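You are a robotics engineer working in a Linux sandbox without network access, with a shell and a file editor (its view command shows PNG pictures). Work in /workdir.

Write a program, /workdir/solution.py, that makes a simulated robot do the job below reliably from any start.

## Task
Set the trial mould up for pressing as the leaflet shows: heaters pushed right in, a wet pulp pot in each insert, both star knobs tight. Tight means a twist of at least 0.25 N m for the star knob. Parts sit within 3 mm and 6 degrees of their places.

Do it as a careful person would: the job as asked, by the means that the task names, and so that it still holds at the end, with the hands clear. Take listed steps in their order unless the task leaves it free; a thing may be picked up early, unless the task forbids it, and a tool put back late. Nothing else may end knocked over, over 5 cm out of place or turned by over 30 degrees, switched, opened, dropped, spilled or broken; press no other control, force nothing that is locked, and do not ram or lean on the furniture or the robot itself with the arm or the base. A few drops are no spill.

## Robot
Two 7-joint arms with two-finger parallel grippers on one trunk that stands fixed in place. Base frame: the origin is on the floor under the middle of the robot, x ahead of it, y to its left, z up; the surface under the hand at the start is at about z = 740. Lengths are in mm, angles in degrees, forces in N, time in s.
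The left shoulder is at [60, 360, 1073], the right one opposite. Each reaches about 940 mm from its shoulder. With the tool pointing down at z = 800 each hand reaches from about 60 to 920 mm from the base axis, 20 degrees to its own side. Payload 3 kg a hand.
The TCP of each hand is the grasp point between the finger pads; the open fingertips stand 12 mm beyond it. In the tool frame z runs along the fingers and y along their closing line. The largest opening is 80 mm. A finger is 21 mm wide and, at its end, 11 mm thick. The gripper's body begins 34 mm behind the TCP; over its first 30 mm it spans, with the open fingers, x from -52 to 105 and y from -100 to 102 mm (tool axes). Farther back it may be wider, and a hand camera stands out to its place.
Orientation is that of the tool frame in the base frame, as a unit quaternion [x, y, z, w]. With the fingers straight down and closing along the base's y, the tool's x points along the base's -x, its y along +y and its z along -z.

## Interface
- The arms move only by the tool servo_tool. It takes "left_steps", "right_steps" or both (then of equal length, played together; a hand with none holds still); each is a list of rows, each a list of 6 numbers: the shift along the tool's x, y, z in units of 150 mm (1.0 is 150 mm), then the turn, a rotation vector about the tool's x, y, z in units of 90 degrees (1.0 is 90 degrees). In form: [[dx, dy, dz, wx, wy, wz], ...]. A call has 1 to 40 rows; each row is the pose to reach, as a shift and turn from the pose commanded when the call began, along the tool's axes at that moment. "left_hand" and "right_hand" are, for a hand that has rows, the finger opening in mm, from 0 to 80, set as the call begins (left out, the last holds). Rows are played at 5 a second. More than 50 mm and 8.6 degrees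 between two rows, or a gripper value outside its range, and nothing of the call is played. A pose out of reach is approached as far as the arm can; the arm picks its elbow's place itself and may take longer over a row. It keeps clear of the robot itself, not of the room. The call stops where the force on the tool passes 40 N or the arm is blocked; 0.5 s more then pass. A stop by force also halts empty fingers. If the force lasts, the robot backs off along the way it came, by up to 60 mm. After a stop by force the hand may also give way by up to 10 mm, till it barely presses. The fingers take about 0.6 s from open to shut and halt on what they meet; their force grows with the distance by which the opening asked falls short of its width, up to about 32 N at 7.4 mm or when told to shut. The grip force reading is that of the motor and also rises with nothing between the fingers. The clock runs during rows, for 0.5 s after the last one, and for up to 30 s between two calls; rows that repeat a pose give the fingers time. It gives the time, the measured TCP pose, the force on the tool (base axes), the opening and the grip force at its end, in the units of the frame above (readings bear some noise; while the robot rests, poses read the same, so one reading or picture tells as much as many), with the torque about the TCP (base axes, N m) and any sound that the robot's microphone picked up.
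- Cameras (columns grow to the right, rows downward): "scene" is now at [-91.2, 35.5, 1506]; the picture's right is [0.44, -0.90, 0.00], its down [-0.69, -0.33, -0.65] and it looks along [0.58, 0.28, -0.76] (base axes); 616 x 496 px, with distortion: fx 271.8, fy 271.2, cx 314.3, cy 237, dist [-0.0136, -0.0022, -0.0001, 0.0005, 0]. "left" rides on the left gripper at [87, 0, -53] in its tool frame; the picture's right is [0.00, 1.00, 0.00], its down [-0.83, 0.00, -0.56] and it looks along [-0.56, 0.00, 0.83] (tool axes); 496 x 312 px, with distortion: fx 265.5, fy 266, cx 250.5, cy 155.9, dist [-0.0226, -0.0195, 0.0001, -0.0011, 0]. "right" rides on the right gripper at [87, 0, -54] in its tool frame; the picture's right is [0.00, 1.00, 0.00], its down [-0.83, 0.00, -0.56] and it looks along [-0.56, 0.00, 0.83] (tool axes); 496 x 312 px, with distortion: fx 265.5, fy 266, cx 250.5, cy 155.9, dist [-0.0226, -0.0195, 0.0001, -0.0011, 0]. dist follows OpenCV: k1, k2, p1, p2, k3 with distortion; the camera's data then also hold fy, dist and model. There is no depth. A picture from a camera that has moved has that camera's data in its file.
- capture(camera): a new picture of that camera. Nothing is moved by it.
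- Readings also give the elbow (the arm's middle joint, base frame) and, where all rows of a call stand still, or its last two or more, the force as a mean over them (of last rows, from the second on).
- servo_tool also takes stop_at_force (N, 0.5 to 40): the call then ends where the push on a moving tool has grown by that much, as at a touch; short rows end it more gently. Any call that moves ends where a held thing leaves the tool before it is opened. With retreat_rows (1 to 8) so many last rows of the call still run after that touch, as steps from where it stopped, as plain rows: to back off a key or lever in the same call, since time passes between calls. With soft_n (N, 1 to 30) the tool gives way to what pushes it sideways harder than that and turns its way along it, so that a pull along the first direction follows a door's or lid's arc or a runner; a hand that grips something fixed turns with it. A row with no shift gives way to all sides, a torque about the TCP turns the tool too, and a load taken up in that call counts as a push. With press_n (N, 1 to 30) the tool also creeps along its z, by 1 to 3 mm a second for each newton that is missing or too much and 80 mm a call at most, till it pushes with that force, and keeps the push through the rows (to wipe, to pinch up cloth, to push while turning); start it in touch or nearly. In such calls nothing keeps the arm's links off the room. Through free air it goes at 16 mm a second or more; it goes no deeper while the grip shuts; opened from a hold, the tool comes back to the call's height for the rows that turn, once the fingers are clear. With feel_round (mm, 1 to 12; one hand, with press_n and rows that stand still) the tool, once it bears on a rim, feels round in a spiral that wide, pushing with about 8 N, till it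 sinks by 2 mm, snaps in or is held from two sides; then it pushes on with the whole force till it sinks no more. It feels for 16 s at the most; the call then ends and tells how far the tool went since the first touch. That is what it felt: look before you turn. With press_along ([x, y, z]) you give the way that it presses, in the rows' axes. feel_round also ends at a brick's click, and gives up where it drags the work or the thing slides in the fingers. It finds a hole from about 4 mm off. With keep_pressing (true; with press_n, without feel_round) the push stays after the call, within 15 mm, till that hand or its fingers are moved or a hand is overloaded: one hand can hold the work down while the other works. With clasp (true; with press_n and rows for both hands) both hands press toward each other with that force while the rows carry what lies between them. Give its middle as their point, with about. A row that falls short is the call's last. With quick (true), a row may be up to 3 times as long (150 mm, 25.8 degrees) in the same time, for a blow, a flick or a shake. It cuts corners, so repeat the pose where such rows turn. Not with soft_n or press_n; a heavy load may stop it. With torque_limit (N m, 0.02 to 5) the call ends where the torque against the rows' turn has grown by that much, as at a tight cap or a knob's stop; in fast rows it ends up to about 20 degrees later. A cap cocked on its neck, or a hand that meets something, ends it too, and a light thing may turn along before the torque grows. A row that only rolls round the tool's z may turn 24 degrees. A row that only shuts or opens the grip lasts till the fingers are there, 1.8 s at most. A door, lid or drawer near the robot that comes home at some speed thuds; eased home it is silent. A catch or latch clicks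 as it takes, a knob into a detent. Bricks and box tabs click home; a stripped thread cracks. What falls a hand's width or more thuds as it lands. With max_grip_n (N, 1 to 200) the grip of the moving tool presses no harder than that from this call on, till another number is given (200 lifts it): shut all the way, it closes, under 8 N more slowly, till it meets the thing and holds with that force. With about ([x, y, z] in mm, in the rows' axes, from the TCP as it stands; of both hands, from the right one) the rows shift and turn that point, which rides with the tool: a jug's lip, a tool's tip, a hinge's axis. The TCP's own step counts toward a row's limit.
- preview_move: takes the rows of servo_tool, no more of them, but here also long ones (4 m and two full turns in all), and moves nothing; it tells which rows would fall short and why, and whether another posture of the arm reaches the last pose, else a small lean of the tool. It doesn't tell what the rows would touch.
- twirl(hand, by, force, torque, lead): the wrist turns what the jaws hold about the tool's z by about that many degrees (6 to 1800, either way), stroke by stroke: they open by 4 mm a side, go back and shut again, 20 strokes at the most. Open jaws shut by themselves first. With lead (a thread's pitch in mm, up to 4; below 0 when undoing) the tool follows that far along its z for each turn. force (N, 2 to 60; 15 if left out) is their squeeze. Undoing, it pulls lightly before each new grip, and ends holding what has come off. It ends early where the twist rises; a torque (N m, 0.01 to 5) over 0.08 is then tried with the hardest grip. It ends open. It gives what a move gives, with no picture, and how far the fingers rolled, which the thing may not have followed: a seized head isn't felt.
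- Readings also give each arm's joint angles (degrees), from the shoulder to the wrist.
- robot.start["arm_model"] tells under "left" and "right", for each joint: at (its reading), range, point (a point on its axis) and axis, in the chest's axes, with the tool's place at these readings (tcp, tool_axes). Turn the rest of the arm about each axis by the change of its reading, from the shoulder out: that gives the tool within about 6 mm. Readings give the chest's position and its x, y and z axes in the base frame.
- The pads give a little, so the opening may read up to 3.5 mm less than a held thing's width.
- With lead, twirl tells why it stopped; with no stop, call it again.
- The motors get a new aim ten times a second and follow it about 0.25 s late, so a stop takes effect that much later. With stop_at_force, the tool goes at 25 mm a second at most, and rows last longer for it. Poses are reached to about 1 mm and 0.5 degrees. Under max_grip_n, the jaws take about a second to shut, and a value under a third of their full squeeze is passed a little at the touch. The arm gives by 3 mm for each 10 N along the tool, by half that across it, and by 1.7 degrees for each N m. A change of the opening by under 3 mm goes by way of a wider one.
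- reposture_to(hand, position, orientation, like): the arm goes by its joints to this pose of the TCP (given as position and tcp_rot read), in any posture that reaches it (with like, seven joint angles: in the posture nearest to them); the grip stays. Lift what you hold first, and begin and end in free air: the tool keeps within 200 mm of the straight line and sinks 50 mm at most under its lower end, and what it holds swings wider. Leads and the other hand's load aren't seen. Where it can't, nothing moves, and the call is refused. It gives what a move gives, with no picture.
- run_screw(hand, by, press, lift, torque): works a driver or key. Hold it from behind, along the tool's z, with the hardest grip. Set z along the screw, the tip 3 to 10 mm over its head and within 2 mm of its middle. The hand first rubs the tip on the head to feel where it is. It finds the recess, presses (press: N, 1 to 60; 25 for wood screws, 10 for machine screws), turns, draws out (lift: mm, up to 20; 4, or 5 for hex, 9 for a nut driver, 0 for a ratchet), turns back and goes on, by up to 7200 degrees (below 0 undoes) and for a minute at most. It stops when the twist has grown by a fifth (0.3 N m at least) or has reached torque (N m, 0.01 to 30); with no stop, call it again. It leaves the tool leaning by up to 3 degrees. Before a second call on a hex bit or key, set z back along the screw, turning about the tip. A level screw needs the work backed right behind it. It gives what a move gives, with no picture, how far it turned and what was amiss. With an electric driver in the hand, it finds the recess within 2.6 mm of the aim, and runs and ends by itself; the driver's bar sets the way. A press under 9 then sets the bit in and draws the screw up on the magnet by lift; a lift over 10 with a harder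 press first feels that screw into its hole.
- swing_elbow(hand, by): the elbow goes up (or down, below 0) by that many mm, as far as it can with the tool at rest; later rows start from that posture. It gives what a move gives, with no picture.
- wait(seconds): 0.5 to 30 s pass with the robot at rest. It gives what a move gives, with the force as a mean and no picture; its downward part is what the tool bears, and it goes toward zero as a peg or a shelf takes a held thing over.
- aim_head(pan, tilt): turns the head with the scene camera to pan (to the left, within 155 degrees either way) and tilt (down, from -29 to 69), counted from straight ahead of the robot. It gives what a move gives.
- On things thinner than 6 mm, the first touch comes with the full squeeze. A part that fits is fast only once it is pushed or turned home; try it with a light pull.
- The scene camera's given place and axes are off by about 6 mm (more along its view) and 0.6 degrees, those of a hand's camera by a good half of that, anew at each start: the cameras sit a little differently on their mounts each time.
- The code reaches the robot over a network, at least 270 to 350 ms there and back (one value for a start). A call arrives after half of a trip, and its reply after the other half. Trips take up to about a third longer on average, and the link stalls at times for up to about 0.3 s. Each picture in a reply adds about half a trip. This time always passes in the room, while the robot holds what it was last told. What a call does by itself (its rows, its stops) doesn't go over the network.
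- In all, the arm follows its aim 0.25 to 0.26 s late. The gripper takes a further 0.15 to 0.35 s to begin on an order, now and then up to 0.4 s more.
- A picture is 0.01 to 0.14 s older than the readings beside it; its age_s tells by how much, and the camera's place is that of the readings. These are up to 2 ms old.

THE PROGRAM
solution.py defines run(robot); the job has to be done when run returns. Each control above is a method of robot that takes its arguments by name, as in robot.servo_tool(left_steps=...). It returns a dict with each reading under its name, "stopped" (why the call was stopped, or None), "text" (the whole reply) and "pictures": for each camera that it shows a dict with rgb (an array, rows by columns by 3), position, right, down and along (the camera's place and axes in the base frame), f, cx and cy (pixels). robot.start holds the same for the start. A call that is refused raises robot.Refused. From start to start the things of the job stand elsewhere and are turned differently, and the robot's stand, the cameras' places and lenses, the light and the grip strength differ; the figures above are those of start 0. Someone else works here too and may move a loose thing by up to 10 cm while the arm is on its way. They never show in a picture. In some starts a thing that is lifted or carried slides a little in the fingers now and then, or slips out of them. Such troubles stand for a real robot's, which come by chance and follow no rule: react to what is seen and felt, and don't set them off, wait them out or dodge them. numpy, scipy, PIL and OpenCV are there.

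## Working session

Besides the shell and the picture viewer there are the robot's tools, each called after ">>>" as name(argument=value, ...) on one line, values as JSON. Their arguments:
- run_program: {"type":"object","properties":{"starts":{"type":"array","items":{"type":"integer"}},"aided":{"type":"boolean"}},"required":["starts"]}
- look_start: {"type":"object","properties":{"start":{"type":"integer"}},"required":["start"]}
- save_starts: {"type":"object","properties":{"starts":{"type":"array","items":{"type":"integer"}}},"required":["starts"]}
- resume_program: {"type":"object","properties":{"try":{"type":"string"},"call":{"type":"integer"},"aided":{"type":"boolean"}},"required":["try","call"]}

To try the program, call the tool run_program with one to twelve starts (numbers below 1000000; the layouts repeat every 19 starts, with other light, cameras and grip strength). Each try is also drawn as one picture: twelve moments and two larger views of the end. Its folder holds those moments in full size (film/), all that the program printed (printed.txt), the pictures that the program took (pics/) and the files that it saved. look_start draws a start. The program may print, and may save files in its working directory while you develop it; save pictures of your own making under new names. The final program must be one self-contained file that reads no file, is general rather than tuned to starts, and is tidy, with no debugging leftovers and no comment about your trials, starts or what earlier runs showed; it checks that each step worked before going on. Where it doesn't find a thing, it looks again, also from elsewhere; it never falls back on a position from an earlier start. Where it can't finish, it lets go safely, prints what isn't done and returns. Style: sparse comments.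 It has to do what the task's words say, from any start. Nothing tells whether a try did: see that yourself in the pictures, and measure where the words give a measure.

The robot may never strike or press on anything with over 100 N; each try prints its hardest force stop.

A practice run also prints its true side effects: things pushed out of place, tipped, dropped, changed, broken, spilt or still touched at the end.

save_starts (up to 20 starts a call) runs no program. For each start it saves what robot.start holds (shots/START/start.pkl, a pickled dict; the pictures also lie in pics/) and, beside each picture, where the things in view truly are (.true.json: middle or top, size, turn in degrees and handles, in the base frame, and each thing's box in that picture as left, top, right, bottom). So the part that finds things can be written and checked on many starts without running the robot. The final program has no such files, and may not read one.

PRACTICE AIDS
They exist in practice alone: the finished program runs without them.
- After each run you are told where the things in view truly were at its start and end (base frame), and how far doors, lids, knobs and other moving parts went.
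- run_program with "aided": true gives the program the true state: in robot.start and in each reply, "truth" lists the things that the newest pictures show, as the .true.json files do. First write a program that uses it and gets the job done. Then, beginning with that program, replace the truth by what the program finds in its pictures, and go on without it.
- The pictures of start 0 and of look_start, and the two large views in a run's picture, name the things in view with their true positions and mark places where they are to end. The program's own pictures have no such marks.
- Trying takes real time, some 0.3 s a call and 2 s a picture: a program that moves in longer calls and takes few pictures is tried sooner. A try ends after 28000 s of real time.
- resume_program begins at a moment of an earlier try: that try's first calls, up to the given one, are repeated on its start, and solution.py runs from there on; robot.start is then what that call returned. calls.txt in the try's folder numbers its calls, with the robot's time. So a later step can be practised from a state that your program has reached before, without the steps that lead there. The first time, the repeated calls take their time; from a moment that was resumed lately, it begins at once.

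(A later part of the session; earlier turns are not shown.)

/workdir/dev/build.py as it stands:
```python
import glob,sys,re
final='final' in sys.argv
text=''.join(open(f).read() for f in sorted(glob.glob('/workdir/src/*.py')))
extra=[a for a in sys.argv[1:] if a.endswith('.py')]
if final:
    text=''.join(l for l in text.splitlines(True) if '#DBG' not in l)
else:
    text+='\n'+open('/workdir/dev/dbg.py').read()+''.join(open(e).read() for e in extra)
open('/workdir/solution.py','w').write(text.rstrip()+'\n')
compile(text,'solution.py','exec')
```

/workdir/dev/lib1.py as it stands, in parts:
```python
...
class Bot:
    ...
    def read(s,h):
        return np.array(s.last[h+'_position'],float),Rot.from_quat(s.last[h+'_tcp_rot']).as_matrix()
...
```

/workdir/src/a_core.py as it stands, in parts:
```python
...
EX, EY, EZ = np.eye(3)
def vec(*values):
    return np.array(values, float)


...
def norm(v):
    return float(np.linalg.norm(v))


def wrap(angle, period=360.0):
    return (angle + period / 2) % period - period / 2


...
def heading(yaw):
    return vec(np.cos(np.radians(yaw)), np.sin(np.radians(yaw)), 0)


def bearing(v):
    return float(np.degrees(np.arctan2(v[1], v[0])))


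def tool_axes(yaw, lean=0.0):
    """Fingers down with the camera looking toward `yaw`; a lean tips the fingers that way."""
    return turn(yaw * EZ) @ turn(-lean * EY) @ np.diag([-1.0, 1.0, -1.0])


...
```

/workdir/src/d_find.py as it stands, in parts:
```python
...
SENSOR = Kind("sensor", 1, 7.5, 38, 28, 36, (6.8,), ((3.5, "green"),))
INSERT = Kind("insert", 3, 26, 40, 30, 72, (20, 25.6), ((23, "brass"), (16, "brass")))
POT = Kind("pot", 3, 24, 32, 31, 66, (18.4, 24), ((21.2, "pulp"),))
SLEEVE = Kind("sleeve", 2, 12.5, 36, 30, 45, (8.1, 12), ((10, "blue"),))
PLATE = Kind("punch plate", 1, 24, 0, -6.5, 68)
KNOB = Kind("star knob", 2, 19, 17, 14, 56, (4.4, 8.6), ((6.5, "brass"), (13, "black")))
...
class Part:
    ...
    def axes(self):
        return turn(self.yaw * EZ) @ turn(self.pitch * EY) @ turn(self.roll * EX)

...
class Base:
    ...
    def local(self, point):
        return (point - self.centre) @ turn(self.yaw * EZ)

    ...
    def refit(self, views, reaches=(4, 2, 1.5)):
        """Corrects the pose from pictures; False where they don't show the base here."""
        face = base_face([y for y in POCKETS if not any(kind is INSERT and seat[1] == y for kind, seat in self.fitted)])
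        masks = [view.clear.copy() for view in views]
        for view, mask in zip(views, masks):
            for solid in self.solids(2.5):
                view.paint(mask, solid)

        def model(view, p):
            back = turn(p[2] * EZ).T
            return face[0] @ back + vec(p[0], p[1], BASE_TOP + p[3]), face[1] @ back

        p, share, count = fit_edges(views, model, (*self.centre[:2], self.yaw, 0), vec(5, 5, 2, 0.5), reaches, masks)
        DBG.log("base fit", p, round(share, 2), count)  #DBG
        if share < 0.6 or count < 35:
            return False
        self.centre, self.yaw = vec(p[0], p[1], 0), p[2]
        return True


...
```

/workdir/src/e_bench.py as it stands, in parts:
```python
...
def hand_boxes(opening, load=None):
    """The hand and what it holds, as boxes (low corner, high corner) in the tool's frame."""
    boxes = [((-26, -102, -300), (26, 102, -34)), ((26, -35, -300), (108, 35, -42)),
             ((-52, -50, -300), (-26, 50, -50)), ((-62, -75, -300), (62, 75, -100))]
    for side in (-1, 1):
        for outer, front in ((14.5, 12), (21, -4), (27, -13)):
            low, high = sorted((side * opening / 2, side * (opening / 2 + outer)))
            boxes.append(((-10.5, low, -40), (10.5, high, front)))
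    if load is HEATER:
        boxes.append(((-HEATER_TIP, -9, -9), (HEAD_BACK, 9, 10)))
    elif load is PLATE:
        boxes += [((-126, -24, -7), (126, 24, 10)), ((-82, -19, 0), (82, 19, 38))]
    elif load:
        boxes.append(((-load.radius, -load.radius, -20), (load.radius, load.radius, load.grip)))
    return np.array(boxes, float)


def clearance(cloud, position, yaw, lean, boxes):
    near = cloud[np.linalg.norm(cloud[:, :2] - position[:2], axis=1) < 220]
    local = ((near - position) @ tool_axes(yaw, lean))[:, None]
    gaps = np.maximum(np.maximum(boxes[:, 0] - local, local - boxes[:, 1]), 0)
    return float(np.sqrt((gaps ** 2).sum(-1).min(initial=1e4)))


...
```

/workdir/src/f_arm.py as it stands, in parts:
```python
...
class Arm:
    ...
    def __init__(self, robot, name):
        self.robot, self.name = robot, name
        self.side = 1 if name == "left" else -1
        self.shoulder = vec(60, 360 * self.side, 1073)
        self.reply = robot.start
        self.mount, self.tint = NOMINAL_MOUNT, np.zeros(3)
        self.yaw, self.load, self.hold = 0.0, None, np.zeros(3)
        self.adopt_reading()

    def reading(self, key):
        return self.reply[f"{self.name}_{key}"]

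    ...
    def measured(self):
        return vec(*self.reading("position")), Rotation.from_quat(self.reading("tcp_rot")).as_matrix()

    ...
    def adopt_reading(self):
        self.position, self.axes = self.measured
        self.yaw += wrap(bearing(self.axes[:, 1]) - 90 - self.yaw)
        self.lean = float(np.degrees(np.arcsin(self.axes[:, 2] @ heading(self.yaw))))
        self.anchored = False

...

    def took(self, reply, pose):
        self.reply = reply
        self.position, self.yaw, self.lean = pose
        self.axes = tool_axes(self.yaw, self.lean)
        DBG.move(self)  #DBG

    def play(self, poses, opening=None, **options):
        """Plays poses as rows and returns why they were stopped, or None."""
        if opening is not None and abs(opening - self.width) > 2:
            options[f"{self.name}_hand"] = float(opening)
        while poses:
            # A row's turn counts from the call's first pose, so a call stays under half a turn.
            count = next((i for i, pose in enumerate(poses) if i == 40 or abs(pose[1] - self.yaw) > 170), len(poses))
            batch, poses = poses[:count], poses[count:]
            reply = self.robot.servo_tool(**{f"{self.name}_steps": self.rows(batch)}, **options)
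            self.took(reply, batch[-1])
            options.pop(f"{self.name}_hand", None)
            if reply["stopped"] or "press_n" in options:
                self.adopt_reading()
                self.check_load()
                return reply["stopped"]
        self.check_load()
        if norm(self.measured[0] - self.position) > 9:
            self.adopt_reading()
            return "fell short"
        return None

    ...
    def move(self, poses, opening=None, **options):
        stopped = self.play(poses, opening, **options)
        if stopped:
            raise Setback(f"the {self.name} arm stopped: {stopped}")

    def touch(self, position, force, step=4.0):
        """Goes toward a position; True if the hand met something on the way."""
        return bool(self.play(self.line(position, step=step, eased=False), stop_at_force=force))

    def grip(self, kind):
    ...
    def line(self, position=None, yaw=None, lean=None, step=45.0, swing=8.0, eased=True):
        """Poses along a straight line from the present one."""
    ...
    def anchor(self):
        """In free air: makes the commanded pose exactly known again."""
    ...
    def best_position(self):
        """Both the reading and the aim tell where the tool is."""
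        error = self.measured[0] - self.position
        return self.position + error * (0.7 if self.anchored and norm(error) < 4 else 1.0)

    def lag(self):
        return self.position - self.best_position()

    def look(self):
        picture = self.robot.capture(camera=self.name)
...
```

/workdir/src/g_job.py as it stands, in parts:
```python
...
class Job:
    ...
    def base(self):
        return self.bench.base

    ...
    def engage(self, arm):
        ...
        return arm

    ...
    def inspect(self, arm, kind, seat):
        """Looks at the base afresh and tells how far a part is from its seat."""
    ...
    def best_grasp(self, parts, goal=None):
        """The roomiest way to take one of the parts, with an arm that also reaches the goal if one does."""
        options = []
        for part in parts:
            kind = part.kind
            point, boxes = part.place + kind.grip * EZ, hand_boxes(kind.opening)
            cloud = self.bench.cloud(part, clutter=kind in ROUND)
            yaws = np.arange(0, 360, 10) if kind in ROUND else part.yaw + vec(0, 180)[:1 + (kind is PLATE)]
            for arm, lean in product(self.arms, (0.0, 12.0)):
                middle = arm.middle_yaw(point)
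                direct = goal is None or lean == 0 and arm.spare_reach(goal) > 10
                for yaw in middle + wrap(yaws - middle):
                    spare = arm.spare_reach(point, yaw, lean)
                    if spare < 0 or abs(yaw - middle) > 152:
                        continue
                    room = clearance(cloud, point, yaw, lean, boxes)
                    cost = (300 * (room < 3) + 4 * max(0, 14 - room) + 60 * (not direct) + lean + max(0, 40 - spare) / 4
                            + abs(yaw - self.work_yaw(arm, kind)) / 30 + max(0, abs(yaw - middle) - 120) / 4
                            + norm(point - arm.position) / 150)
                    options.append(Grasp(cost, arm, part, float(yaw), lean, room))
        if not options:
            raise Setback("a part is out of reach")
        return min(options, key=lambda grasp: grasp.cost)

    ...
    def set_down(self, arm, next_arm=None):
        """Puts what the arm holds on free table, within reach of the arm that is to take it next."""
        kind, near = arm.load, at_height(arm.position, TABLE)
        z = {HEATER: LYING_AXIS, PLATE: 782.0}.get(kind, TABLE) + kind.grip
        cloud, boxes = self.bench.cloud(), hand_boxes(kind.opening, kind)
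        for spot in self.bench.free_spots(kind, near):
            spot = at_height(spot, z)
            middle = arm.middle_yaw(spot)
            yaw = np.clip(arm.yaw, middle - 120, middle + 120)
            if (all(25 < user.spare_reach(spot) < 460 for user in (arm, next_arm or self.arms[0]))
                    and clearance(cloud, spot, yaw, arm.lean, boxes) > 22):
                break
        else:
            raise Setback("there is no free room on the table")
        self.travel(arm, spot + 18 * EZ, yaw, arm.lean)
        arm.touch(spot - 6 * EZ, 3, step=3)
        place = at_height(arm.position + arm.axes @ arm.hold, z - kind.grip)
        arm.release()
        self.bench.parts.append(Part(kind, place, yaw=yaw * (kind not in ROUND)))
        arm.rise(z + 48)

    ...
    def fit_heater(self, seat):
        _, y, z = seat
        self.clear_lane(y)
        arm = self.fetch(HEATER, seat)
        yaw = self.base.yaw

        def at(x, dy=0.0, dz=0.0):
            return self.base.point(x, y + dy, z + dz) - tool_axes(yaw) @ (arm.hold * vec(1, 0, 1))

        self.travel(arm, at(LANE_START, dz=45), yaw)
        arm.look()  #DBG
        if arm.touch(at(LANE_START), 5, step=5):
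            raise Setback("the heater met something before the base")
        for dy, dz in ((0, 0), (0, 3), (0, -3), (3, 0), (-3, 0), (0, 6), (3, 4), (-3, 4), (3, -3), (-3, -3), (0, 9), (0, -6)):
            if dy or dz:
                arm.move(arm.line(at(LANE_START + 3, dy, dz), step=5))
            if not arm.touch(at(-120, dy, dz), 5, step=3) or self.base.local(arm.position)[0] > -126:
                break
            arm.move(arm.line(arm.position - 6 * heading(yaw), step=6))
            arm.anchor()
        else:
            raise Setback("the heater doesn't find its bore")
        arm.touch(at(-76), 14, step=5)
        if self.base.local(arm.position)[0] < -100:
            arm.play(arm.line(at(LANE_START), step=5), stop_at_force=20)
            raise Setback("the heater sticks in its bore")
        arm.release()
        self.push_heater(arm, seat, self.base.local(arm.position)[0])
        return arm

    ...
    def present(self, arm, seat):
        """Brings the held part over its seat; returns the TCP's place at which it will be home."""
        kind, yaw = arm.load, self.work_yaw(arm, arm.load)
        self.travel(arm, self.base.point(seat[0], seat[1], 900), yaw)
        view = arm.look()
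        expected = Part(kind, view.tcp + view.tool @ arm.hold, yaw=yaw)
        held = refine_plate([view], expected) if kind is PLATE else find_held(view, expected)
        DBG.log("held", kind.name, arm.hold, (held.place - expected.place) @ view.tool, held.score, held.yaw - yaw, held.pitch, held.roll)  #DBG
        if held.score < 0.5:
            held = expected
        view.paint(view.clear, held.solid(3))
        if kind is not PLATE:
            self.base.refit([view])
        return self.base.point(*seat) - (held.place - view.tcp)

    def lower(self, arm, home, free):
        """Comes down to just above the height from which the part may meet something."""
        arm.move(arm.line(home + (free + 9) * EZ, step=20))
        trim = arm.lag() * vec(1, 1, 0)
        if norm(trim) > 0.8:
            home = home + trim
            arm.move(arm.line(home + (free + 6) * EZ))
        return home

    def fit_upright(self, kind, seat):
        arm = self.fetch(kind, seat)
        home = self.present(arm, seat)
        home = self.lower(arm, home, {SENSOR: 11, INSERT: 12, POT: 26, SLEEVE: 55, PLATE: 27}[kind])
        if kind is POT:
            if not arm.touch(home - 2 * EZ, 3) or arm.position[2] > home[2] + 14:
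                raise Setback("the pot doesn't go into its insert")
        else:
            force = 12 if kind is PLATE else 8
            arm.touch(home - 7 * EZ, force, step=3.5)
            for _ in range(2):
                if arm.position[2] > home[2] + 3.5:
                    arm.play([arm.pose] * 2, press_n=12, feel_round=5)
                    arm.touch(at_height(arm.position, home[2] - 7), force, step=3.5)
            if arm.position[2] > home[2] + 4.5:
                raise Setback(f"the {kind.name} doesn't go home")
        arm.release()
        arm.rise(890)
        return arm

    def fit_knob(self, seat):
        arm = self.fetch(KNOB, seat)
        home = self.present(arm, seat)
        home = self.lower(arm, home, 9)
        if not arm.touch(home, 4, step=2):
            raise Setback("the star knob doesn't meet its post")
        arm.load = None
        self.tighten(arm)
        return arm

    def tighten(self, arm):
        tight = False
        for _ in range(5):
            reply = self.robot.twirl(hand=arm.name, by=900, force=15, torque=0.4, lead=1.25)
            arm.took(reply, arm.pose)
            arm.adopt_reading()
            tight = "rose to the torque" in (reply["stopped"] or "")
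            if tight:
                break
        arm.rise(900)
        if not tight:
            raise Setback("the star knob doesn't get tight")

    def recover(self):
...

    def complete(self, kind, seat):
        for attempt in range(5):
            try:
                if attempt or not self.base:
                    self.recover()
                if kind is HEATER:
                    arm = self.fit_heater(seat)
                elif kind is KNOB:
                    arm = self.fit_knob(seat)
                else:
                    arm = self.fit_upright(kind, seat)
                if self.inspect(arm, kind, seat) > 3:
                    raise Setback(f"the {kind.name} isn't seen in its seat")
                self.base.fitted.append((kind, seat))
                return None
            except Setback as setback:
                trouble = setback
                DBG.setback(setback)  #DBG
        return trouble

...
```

```bash
cd /workdir && python3 - <<'E'
p='src/e_bench.py'; s=open(p).read()
s=s.replace('''    boxes = [((-26, -102, -300), (26, 102, -34)), ((26, -35, -300), (108, 35, -42)),
             ((-52, -50, -300), (-26, 50, -50)), ((-62, -75, -300), (62, 75, -100))]
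''','''    boxes = [((-33, -102, -300), (33, 102, -34)), ((-52, -80, -300), (62, 80, -38)),
             ((62, -62, -300), (85, 62, -38)), ((85, -42, -300), (108, 42, -38)), ((-62, -75, -300), (62, 75, -100))]
''')
open(p,'w').write(s)

p='src/d_find.py'; s=open(p).read()
s=s.replace('''        self.centre, self.yaw = vec(p[0], p[1], 0), p[2]
        return True
''','''        shift, twist = vec(p[0], p[1], 0) - self.centre, p[2] - self.yaw
        weight = 1.0 if norm(shift) > 2.5 or abs(twist) > 1 else min(count / 280, 1.0)
        self.centre, self.yaw = self.centre + weight * shift, self.yaw + weight * twist
        return True
''')
open(p,'w').write(s)

p='src/f_arm.py'; s=open(p).read()
s=s.replace('''        self.yaw += wrap(bearing(self.axes[:, 1]) - 90 - self.yaw)
''','''        roll = bearing(self.position - self.shoulder) - self.reading("joint angles")[6]
        self.yaw = roll + wrap(bearing(self.axes[:, 1]) - 90 - roll)
''')
s=s.replace("self.yaw, self.load, self.hold = 0.0, None, np.zeros(3)","self.load, self.hold = None, np.zeros(3)")
s=s.replace('''        if norm(self.measured[0] - self.position) > 9:
            self.adopt_reading()
''','''        if "out of reach" in self.reply["text"] and norm(self.measured[0] - self.position) > 14:
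            self.adopt_reading()
''')
s=s.replace('''        return bool(self.play(self.line(position, step=step, eased=False), stop_at_force=force))
''','''        start, way = self.pose, position - self.position
        stopped = self.play(self.line(position, step=step, eased=False), stop_at_force=force)
        if stopped and "as was asked" in stopped:
            self.aim((start[0] + way * ((self.position - start[0]) @ way) / (way @ way), *start[1:]))
        return bool(stopped)
''')
s=s.replace('''    def took(self, reply, pose):
        self.reply = reply
        self.position, self.yaw, self.lean = pose
        self.axes = tool_axes(self.yaw, self.lean)
''','''    def aim(self, pose):
        self.position, self.yaw, self.lean = pose
        self.axes = tool_axes(self.yaw, self.lean)

    def took(self, reply, pose):
        self.reply = reply
        self.aim(pose)
''')
s=s.replace('''    def lag(self):
        return self.position - self.best_position()

''','')
open(p,'w').write(s)

p='src/g_job.py'; s=open(p).read()
s=s.replace("and clearance(cloud, spot, yaw, arm.lean, boxes) > 22):","and clearance(cloud, spot, yaw, arm.lean, boxes) > 10):")
s=s.replace("cost = (300 * (room < 3) + 4 * max(0, 14 - room)","cost = (30 * max(0, 7 - room) + 3 * max(0, 14 - room)")
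a=s.index("    def lower("); b=s.index("    def fit_upright(")
s=s[:a]+s[b:]
s=s.replace('''        home = self.lower(arm, home, {SENSOR: 11, INSERT: 12, POT: 26, SLEEVE: 55, PLATE: 27}[kind])
''','''        arm.move(arm.line(home + {SENSOR: 20, INSERT: 21, POT: 35, SLEEVE: 64, PLATE: 36}[kind] * EZ, step=20))
''')
s=s.replace('''        home = self.lower(arm, home, 9)
''','''        arm.move(arm.line(home + 18 * EZ, step=20))
''')
s=s.replace('''            for _ in range(2):
                if arm.position[2] > home[2] + 3.5:
                    arm.play([arm.pose] * 2, press_n=12, feel_round=5)
''','''            for search in ({}, {"feel_round": 5}, {"feel_round": 8}):
                if arm.position[2] > home[2] + 3.5:
                    arm.play([arm.pose] * 4, press_n=10, **search)
''')
s=s.replace('''            if not arm.touch(at(-120, dy, dz), 5, step=3) or self.base.local(arm.position)[0] > -126:
                break
            arm.move(arm.line(arm.position - 6 * heading(yaw), step=6))
            arm.anchor()
''','''            if not arm.touch(at(-120, dy, dz), 5, step=3) or self.base.local(arm.position)[0] > -126:
                break
            arm.move(arm.line(arm.position - 6 * heading(yaw), step=6))
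''')
s=s.replace('''        if held.score < 0.5:
            held = expected
''','''        held = expected
''')
s=s.replace("        for _ in range(5):\n            reply = self.robot.twirl","        for _ in range(7):\n            reply = self.robot.twirl")
s=s.replace('''                if attempt or not self.base:
                    self.recover()
''','''                if attempt or not self.base:
                    self.recover()
                if attempt and kind is not KNOB and self.inspect(self.engage(self.arms[0]), kind, seat) < 2.5:
                    self.base.fitted.append((kind, seat))
                    return None
''')
open(p,'w').write(s)
E
python3 dev/build.py
```

```text
(no output)
```

>>> run_program(starts=[29,30,31,32,33,35,36,37], aided=true)

```text
start 29: the program ran to its end; ended at 456 s after 192 calls; force stops 0; side effects: none; picture: runs/023_start29/film.png
truly, at the start (base frame, mm): cartridge heater middle [552.0, 24.0, 764.0], turned -97.0 degrees; cavity insert middle [468.0, 440.0, 760.0], turned 98.0 degrees; wet pulp pot middle [608.0, 485.0, 756.0], turned -79.0 degrees; cartridge heater middle [545.0, -33.0, 764.0], turned -97.0 degrees; cavity insert middle [424.0, 544.0, 760.0], turned -50.0 degrees; wet pulp pot middle [575.0, 572.0, 756.0], turned 178.0 degrees; cartridge heater middle [538.0, -91.0, 764.0], turned -97.0 degrees; cavity insert middle [451.0, 687.0, 760.0], turned -158.0 degrees; wet pulp pot middle [539.0, 671.0, 756.0], turned 57.0 degrees; heat sensor middle [493.0, 127.0, 759.0], turned -41.0 degrees; punch plate middle [749.0, 576.0, 763.0], turned -5.0 degrees; stop sleeve middle [709.0, -179.0, 758.0], turned -174.0 degrees; stop sleeve middle [695.0, 109.0, 758.0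], turned -159.0 degrees; star knob middle [576.0, -166.0, 749.0], turned 124.0 degrees; star knob middle [650.0, -57.0, 749.0], turned -9.0 degrees; white heater cradle middle [548.0, -33.0, 752.0], turned -97.0 degrees
truly, at the end (base frame, mm): cartridge heater middle [577.0, 314.0, 764.0], turned -90.0 degrees; cavity insert middle [468.0, 440.0, 760.0], turned 98.0 degrees; wet pulp pot middle [608.0, 485.0, 756.0], turned -79.0 degrees; cartridge heater middle [577.0, 250.0, 764.0], turned -90.0 degrees; cavity insert middle [424.0, 544.0, 760.0], turned -50.0 degrees; wet pulp pot middle [575.0, 572.0, 756.0], turned 178.0 degrees; cartridge heater middle [577.0, 186.0, 764.0], turned -90.0 degrees; cavity insert middle [451.0, 687.0, 760.0], turned -158.0 degrees; wet pulp pot middle [539.0, 671.0, 756.0], turned 57.0 degrees; heat sensor middle [530.0, 215.0, 748.0], turned -17.0 degrees; punch plate middle [749.0, 576.0, 763.0], turned -5.0 degrees; stop sleeve middle [709.0, -179.0, 758.0], turned -174.0 degrees; stop sleeve middle [695.0, 109.0, 758.0], turned -159.0 degrees; star knob middle [576.0, -166.0, 749.0], turned 124.0 degrees; star knob middle [650.0, -57.0, 749.0], turned -9.0 degrees; white plate rest middle [690.0, 589.0, 758.0], turned -86.0 degrees
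46 SB the sensor isn't where it was
229 SB no sensor is seen
283 SB no sensor is seen
339 SB no sensor is seen
394 SB no sensor is seen
449 SB no sensor is seen
Not done from the sensor on: no sensor is seen.

start 30: the program ran to its end; ended at 500 s after 214 calls; force stops 0; side effects: none; picture: runs/023_start30/film.png
truly, at the start (base frame, mm): cartridge heater middle [585.0, -98.0, 764.0], turned -101.0 degrees; cavity insert middle [450.0, 201.0, 760.0], turned 24.0 degrees; wet pulp pot middle [515.0, 346.0, 756.0], turned -29.0 degrees; cartridge heater middle [573.0, -155.0, 764.0], turned -101.0 degrees; cavity insert middle [462.0, 444.0, 760.0], turned 39.0 degrees; wet pulp pot middle [560.0, 448.0, 756.0], turned 60.0 degrees; cartridge heater middle [562.0, -212.0, 764.0], turned -101.0 degrees; cavity insert middle [433.0, 595.0, 760.0], turned 72.0 degrees; wet pulp pot middle [554.0, 581.0, 756.0], turned -168.0 degrees; heat sensor middle [702.0, -73.0, 759.0], turned -55.0 degrees; punch plate middle [705.0, 376.0, 767.0], turned -102.0 degrees; stop sleeve middle [731.0, -136.0, 758.0], turned -40.0 degrees; stop sleeve middle [787.0, -21.0, 758.0], turned -74.0 degrees; star knob middle [734.0, -371.0, 749.0], turned -84.0 degrees; star knob middle [571.0, -308.0, 749.0], turned 101.0 degrees; mould base middle [605.0, 100.0, 794.0], turned -90.0 degrees
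truly, at the end (base frame, mm): cartridge heater middle [477.0, -127.0, 748.0], turned -108.0 degrees; cavity insert middle [414.0, 306.0, 760.0], turned 24.0 degrees; wet pulp pot middle [515.0, 346.0, 756.0], turned -29.0 degrees; cartridge heater middle [577.0, 36.0, 764.0], turned -90.0 degrees; cavity insert middle [462.0, 444.0, 760.0], turned 39.0 degrees; wet pulp pot middle [560.0, 448.0, 756.0], turned 60.0 degrees; cartridge heater middle [577.0, 100.0, 764.0], turned -90.0 degrees; cavity insert middle [433.0, 595.0, 760.0], turned 72.0 degrees; wet pulp pot middle [554.0, 581.0, 756.0], turned -168.0 degrees; heat sensor middle [702.0, -73.0, 759.0], turned -55.0 degrees; punch plate middle [705.0, 376.0, 767.0], turned -102.0 degrees; stop sleeve middle [731.0, -136.0, 758.0], turned -40.0 degrees; stop sleeve middle [787.0, -21.0, 758.0], turned -74.0 degrees; star knob middle [734.0, -371.0, 749.0], turned -84.0 degrees; star knob middle [571.0, -308.0, 749.0], turned 101.0 degrees; white sensor block middle [495.0, -310.0, 749.0], turned -90.0 degrees
155 SB the fingers met something over the heater
252 SB the fingers missed the heater
332 SB the fingers missed the heater
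410 SB the fingers missed the heater
489 SB the fingers missed the heater
Not done from the heater on: the fingers missed the heater.

start 31: the program crashed; ended at 567 s after 266 calls; force stops 1, the hardest at 40 N; side effects: none; picture: runs/023_start31/film.png
truly, at the start (base frame, mm): cartridge heater middle [457.0, 25.0, 764.0], turned -86.0 degrees; cavity insert middle [402.0, 384.0, 760.0], turned 66.0 degrees; wet pulp pot middle [480.0, 469.0, 756.0], turned 99.0 degrees; cartridge heater middle [461.0, -33.0, 764.0], turned -86.0 degrees; cavity insert middle [377.0, 497.0, 760.0], turned -82.0 degrees; wet pulp pot middle [476.0, 558.0, 756.0], turned 61.0 degrees; cartridge heater middle [466.0, -91.0, 764.0], turned -86.0 degrees; cavity insert middle [366.0, 663.0, 760.0], turned -80.0 degrees; wet pulp pot middle [508.0, 640.0, 756.0], turned -101.0 degrees; heat sensor middle [441.0, 112.0, 759.0], turned -31.0 degrees; punch plate middle [687.0, 422.0, 760.0], turned 79.0 degrees; stop sleeve middle [653.0, 154.0, 758.0], turned 81.0 degrees; stop sleeve middle [575.0, -31.0, 758.0], turned -35.0 degrees; star knob middle [549.0, -162.0, 749.0], turned 9.0 degrees; star knob middle [779.0, -86.0, 749.0], turned 135.0 degrees; mould base middle [555.0, 250.0, 794.0], turned -90.0 degrees
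truly, at the end (base frame, mm): cartridge heater middle [527.0, 250.0, 764.0], turned -90.0 degrees; cavity insert middle [555.0, 314.0, 800.0], turned 63.0 degrees; wet pulp pot middle [555.0, 186.0, 810.0], turned 100.0 degrees; cartridge heater middle [527.0, 314.0, 764.0], turned -90.0 degrees; cavity insert middle [555.0, 186.0, 800.0], turned -82.0 degrees; wet pulp pot middle [457.0, 602.0, 756.0], turned 62.0 degrees; cartridge heater middle [527.0, 186.0, 764.0], turned -90.0 degrees; cavity insert middle [555.0, 250.0, 800.0], turned -79.0 degrees; wet pulp pot middle [508.0, 640.0, 756.0], turned -101.0 degrees; heat sensor middle [516.0, 218.0, 800.0], turned -85.0 degrees; punch plate middle [687.0, 422.0, 760.0], turned 79.0 degrees; stop sleeve middle [653.0, 154.0, 758.0], turned 81.0 degrees; stop sleeve middle [575.0, -31.0, 758.0], turned -35.0 degrees; star knob middle [549.0, -162.0, 749.0], turned 9.0 degrees; star knob middle [779.0, -86.0, 749.0], turned 135.0 degrees; white plate rest middle [620.0, 550.0, 758.0], turned -90.0 degrees
170 SB the insert slipped from the fingers
478 SB the fingers missed the pot
549 SB the pot slipped from the fingers
558 SB the left arm stopped: fell short
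562 SB the left arm stopped: fell short
564 SB the left arm stopped: fell short
Not done from the pot on: the left arm stopped: fell short.
Traceback (most recent call last):
  File "solution.py", line 1419, in run
    job.leave()
    ~~~~~~~~~^^
  File "solution.py", line 1408, in leave
    self.park(arm)
    ~~~~~~~~~^^^^^
  File "solution.py", line 1099, in park
    self.travel(arm, PARKED[arm.name], 0.0)
    ~~~~~~~~~~~^^^^^^^^^^^^^^^^^^^^^^^^^^^^
  File "solution.py", line 1095, in travel
    arm.move(up + across + down, opening)
    ~~~~~~~~^^^^^^^^^^^^^^^^^^^^^^^^^^^^^
  File "solution.py", line 981, in move
    raise Setback(f"the {self.name} arm stopped: {stopped}")
<run_path>.Setback: the left arm stopped: fell short

start 32: the program ran to its end; ended at 439 s after 184 calls; force stops 2, the hardest at 40 N; side effects: none; picture: runs/023_start32/film.png
truly, at the start (base frame, mm): cartridge heater middle [343.0, 37.0, 764.0], turned -73.0 degrees; cavity insert middle [356.0, 238.0, 760.0], turned 99.0 degrees; wet pulp pot middle [401.0, 321.0, 756.0], turned -122.0 degrees; cartridge heater middle [360.0, -18.0, 764.0], turned -73.0 degrees; cavity insert middle [320.0, 443.0, 760.0], turned 178.0 degrees; wet pulp pot middle [451.0, 476.0, 756.0], turned -111.0 degrees; cartridge heater middle [377.0, -74.0, 764.0], turned -73.0 degrees; cavity insert middle [339.0, 536.0, 760.0], turned -123.0 degrees; wet pulp pot middle [464.0, 605.0, 756.0], turned 138.0 degrees; heat sensor middle [663.0, -324.0, 759.0], turned 37.0 degrees; punch plate middle [647.0, 513.0, 760.0], turned -76.0 degrees; stop sleeve middle [633.0, -64.0, 758.0], turned -179.0 degrees; stop sleeve middle [607.0, -5.0, 758.0], turned 21.0 degrees; star knob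 middle [497.0, -316.0, 749.0], turned -172.0 degrees; star knob middle [704.0, -148.0, 749.0], turned 87.0 degrees; mould leaflet middle [849.0, 161.0, 873.0], turned -84.0 degrees
truly, at the end (base frame, mm): cartridge heater middle [343.0, 37.0, 764.0], turned -73.0 degrees; cavity insert middle [356.0, 238.0, 760.0], turned 99.0 degrees; wet pulp pot middle [401.0, 321.0, 756.0], turned -122.0 degrees; cartridge heater middle [360.0, -19.0, 764.0], turned -73.0 degrees; cavity insert middle [320.0, 443.0, 760.0], turned 178.0 degrees; cartridge heater middle [386.0, 98.0, 748.0], turned -88.0 degrees; heat sensor middle [663.0, -324.0, 759.0], turned 37.0 degrees; punch plate middle [647.0, 513.0, 760.0], turned -76.0 degrees; stop sleeve middle [633.0, -64.0, 758.0], turned -179.0 degrees; stop sleeve middle [607.0, -5.0, 758.0], turned 21.0 degrees; star knob middle [497.0, -316.0, 749.0], turned -172.0 degrees; star knob middle [704.0, -148.0, 749.0], turned 87.0 degrees; white sensor block middle [395.0, -260.0, 749.0], turned -90.0 degrees; white plate rest middle [570.0, 450.0, 758.0], turned -90.0 degrees
61 SB the heater met something before the base
154 SB the heater met something before the base
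245 SB the fingers missed the heater
334 SB the heater met something before the base
430 SB the heater slipped from the fingers
Not done from the heater on: the heater slipped from the fingers.

start 33: the program crashed; ended at 612 s after 269 calls; force stops 0; side effects: none; picture: runs/023_start33/film.png
truly, at the start (base frame, mm): cartridge heater middle [383.0, -120.0, 764.0], turned -99.0 degrees; cavity insert middle [380.0, 323.0, 760.0], turned -76.0 degrees; wet pulp pot middle [353.0, 207.0, 756.0], turned -94.0 degrees; cartridge heater middle [374.0, -177.0, 764.0], turned -99.0 degrees; cavity insert middle [325.0, 413.0, 760.0], turned -56.0 degrees; wet pulp pot middle [422.0, 396.0, 756.0], turned -93.0 degrees; cartridge heater middle [365.0, -235.0, 764.0], turned -99.0 degrees; cavity insert middle [348.0, 590.0, 760.0], turned -94.0 degrees; wet pulp pot middle [463.0, 557.0, 756.0], turned 6.0 degrees; heat sensor middle [691.0, -183.0, 759.0], turned -20.0 degrees; punch plate middle [626.0, 475.0, 763.0], turned -123.0 degrees; stop sleeve middle [542.0, -114.0, 758.0], turned 56.0 degrees; stop sleeve middle [521.0, -249.0, 758.0], turned -148.0 degrees; star knob middle [395.0, -391.0, 749.0], turned 7.0 degrees; star knob middle [752.0, -326.0, 749.0], turned -35.0 degrees; mould leaflet middle [779.0, 103.0, 873.0], turned -74.0 degrees
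truly, at the end (base frame, mm): cartridge heater middle [477.0, 36.0, 764.0], turned -90.0 degrees; cavity insert middle [505.0, 100.0, 800.0], turned -76.0 degrees; wet pulp pot middle [505.0, 99.0, 810.0], turned -114.0 degrees; cartridge heater middle [477.0, 100.0, 764.0], turned -90.0 degrees; cavity insert middle [505.0, 164.0, 800.0], turned -56.0 degrees; wet pulp pot middle [504.0, 35.0, 810.0], turned -94.0 degrees; cartridge heater middle [477.0, 164.0, 764.0], turned -90.0 degrees; cavity insert middle [505.0, 36.0, 800.0], turned -95.0 degrees; wet pulp pot middle [504.0, 163.0, 810.0], turned 7.0 degrees; heat sensor middle [466.0, 68.0, 800.0], turned -10.0 degrees; stop sleeve middle [505.0, 210.0, 810.0], turned 55.0 degrees; stop sleeve middle [505.0, -10.0, 810.0], turned -147.0 degrees; star knob middle [395.0, -391.0, 749.0], turned 7.0 degrees; star knob middle [752.0, -326.0, 749.0], turned -35.0 degrees; mould base middle [505.0, 100.0, 794.0], turned -90.0 degrees; mould leaflet middle [779.0, 103.0, 873.0], turned -74.0 degrees
556 SB the fingers met something over the punch plate
Traceback (most recent call last):
  File "solution.py", line 1415, in run
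    trouble = job.complete(kind, seat)
  File "solution.py", line 1387, in complete
    if attempt and kind is not KNOB and self.inspect(self.engage(self.arms[0]), kind, seat) < 2.5:
                                        ~~~~~~~~~~~~^^^^^^^^^^^^^^^^^^^^^^^^^^^^^^^^^^^^^^^
  File "solution.py", line 1158, in inspect
    return misplacement(view, part)
  File "solution.py", line 614, in misplacement
    places = [plate.place] * (plate.score > 0.6 and norm(rotvec(plate.axes @ part.axes.T)) < 4)
             ~~~~~~~~~~~~~~^~~~~~~~~~~~~~~~~~~~~~~~~~~~~~~~~~~~~~~~~~~~~~~~~~~~~~~~~~~~~~~~~~~~
TypeError: can't multiply sequence by non-int of type 'numpy.bool'

start 35: the program crashed; ended at 551 s after 255 calls; force stops 0; side effects: none; picture: runs/023_start35/film.png
truly, at the start (base frame, mm): cartridge heater middle [399.0, -58.0, 764.0], turned -103.0 degrees; cavity insert middle [336.0, 330.0, 760.0], turned -113.0 degrees; wet pulp pot middle [463.0, 352.0, 756.0], turned -136.0 degrees; cartridge heater middle [385.0, -115.0, 764.0], turned -103.0 degrees; cavity insert middle [337.0, 440.0, 760.0], turned 22.0 degrees; wet pulp pot middle [476.0, 438.0, 756.0], turned -64.0 degrees; cartridge heater middle [372.0, -171.0, 764.0], turned -103.0 degrees; cavity insert middle [476.0, 523.0, 760.0], turned 83.0 degrees; wet pulp pot middle [486.0, 650.0, 756.0], turned 76.0 degrees; heat sensor middle [438.0, -366.0, 759.0], turned -95.0 degrees; punch plate middle [618.0, 127.0, 760.0], turned -88.0 degrees; stop sleeve middle [676.0, -185.0, 758.0], turned 128.0 degrees; stop sleeve middle [555.0, -195.0, 758.0], turned -107.0 degrees; star knob middle [470.0, -309.0, 749.0], turned 104.0 degrees; star knob middle [616.0, -124.0, 749.0],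 turned -140.0 degrees; mould base middle [505.0, 150.0, 794.0], turned -90.0 degrees
truly, at the end (base frame, mm): cartridge heater middle [477.0, 150.0, 764.0], turned -90.0 degrees; cavity insert middle [505.0, 149.0, 800.0], turned -113.0 degrees; wet pulp pot middle [505.0, 86.0, 810.0], turned -138.0 degrees; cartridge heater middle [477.0, 214.0, 764.0], turned -90.0 degrees; cavity insert middle [506.0, 214.0, 800.0], turned 22.0 degrees; wet pulp pot middle [505.0, 149.0, 810.0], turned -65.0 degrees; cartridge heater middle [477.0, 86.0, 764.0], turned -90.0 degrees; cavity insert middle [505.0, 86.0, 800.0], turned 79.0 degrees; wet pulp pot middle [505.0, 214.0, 810.0], turned 75.0 degrees; heat sensor middle [466.0, 118.0, 800.0], turned -97.0 degrees; punch plate middle [618.0, 127.0, 760.0], turned -88.0 degrees; stop sleeve middle [505.0, 261.0, 810.0], turned 129.0 degrees; stop sleeve middle [505.0, 40.0, 810.0], turned -106.0 degrees; star knob middle [470.0, -309.0, 749.0], turned 104.0 degrees; star knob middle [616.0, -124.0, 749.0], turned -140.0 degrees; mould base middle [505.0, 150.0, 794.0], turned -90.0 degrees
493 SB the fingers met something over the punch plate
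Traceback (most recent call last):
  File "solution.py", line 1415, in run
    trouble = job.complete(kind, seat)
  File "solution.py", line 1387, in complete
    if attempt and kind is not KNOB and self.inspect(self.engage(self.arms[0]), kind, seat) < 2.5:
                                        ~~~~~~~~~~~~^^^^^^^^^^^^^^^^^^^^^^^^^^^^^^^^^^^^^^^
  File "solution.py", line 1158, in inspect
    return misplacement(view, part)
  File "solution.py", line 614, in misplacement
    places = [plate.place] * (plate.score > 0.6 and norm(rotvec(plate.axes @ part.axes.T)) < 4)
             ~~~~~~~~~~~~~~^~~~~~~~~~~~~~~~~~~~~~~~~~~~~~~~~~~~~~~~~~~~~~~~~~~~~~~~~~~~~~~~~~~~
TypeError: can't multiply sequence by non-int of type 'numpy.bool'

start 36: the program ran to its end; ended at 1131 s after 348 calls; force stops 1, the hardest at 40 N; side effects: none; picture: runs/023_start36/film.png
truly, at the start (base frame, mm): cartridge heater middle [404.0, 98.0, 764.0], turned -86.0 degrees; cavity insert middle [431.0, 392.0, 760.0], turned -17.0 degrees; wet pulp pot middle [427.0, 306.0, 756.0], turned -139.0 degrees; cartridge heater middle [408.0, 40.0, 764.0], turned -86.0 degrees; cavity insert middle [380.0, 527.0, 760.0], turned -90.0 degrees; wet pulp pot middle [580.0, 423.0, 756.0], turned 6.0 degrees; cartridge heater middle [412.0, -18.0, 764.0], turned -86.0 degrees; cavity insert middle [394.0, 677.0, 760.0], turned 157.0 degrees; wet pulp pot middle [537.0, 574.0, 756.0], turned 133.0 degrees; heat sensor middle [784.0, -76.0, 759.0], turned 117.0 degrees; punch plate middle [653.0, 639.0, 766.0], turned 93.0 degrees; stop sleeve middle [637.0, -74.0, 758.0], turned 24.0 degrees; stop sleeve middle [539.0, -297.0, 758.0], turned -40.0 degrees; star knob middle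 [562.0, -181.0, 749.0], turned -94.0 degrees; star knob middle [577.0, -107.0, 749.0], turned -53.0 degrees; white sensor block middle [445.0, -210.0, 749.0], turned -90.0 degrees
truly, at the end (base frame, mm): cartridge heater middle [527.0, 200.0, 764.0], turned -90.0 degrees; cavity insert middle [555.0, 200.0, 800.0], turned -15.0 degrees; cartridge heater middle [527.0, 264.0, 764.0], turned -90.0 degrees; cavity insert middle [555.0, 263.0, 800.0], turned -90.0 degrees; cartridge heater middle [527.0, 136.0, 764.0], turned -90.0 degrees; cavity insert middle [556.0, 136.0, 800.0], turned 157.0 degrees; heat sensor middle [516.0, 168.0, 800.0], turned 125.0 degrees; punch plate middle [555.0, 200.0, 818.0], turned 90.0 degrees; stop sleeve middle [555.0, 310.0, 810.0], turned 34.0 degrees; stop sleeve middle [555.0, 90.0, 810.0], turned -44.0 degrees; star knob middle [555.0, 310.0, 846.0], turned -76.0 degrees; star knob middle [555.0, 90.0, 846.0], turned -46.0 degrees; white sensor block middle [445.0, -210.0, 749.0], turned -90.0 degrees; white plate rest middle [673.0, 522.0, 758.0], turned -83.0 degrees
94 SB the heater isn't where it was
264 SB the heater isn't seen in its seat

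start 37: the program ran to its end; ended at 507 s after 233 calls; force stops 2, the hardest at 40 N; side effects: none; picture: runs/023_start37/film.png
truly, at the start (base frame, mm): cartridge heater middle [495.0, 45.0, 764.0], turned -68.0 degrees; cavity insert middle [411.0, 434.0, 760.0], turned -1.0 degrees; wet pulp pot middle [510.0, 429.0, 756.0], turned -120.0 degrees; cartridge heater middle [516.0, -9.0, 764.0], turned -68.0 degrees; cavity insert middle [398.0, 513.0, 760.0], turned -28.0 degrees; wet pulp pot middle [501.0, 549.0, 756.0], turned -99.0 degrees; cartridge heater middle [538.0, -63.0, 764.0], turned -68.0 degrees; cavity insert middle [383.0, 669.0, 760.0], turned 38.0 degrees; wet pulp pot middle [506.0, 689.0, 756.0], turned -164.0 degrees; heat sensor middle [456.0, 131.0, 759.0], turned -162.0 degrees; punch plate middle [685.0, 612.0, 765.0], turned 43.0 degrees; stop sleeve middle [670.0, 227.0, 758.0], turned 4.0 degrees; stop sleeve middle [655.0, -118.0, 758.0], turned -177.0 degrees; star knob middle [521.0, -164.0, 749.0], turned 146.0 degrees; star knob middle [715.0, -193.0, 749.0], turned -29.0 degrees; white sensor block middle [445.0, -160.0, 749.0], turned -90.0 degrees
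truly, at the end (base frame, mm): cartridge heater middle [527.0, 250.0, 764.0], turned -90.0 degrees; cavity insert middle [411.0, 434.0, 760.0], turned -1.0 degrees; wet pulp pot middle [510.0, 429.0, 756.0], turned -120.0 degrees; cartridge heater middle [752.0, 444.0, 748.0], turned -82.0 degrees; cavity insert middle [398.0, 513.0, 760.0], turned -28.0 degrees; wet pulp pot middle [501.0, 549.0, 756.0], turned -99.0 degrees; cartridge heater middle [527.0, 186.0, 764.0], turned -90.0 degrees; cavity insert middle [383.0, 669.0, 760.0], turned 38.0 degrees; wet pulp pot middle [506.0, 689.0, 756.0], turned -164.0 degrees; heat sensor middle [407.0, 53.0, 759.0], turned -162.0 degrees; punch plate middle [685.0, 612.0, 765.0], turned 43.0 degrees; stop sleeve middle [670.0, 227.0, 758.0], turned 4.0 degrees; stop sleeve middle [655.0, -118.0, 758.0], turned -177.0 degrees; star knob middle [521.0, -164.0, 749.0], turned 146.0 degrees; star knob middle [715.0, -193.0, 749.0], turned -29.0 degrees; white plate rest middle [661.0, 577.0, 758.0], turned -101.0 degrees
169 SB the heater slipped from the fingers
298 SB the heater doesn't find its bore
382 SB the fingers missed the heater
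440 SB the left arm stopped: stopped in row 9 (left hand): the force on the t
500 SB the left arm stopped: stopped in row 9 (left hand): the force on the t
Not done from the heater on: the left arm stopped: stopped in row 9 (left hand): the force on the tool passed its limit at 40 N (the readings are from after the stop); the commanded pose is now the measured one.
```

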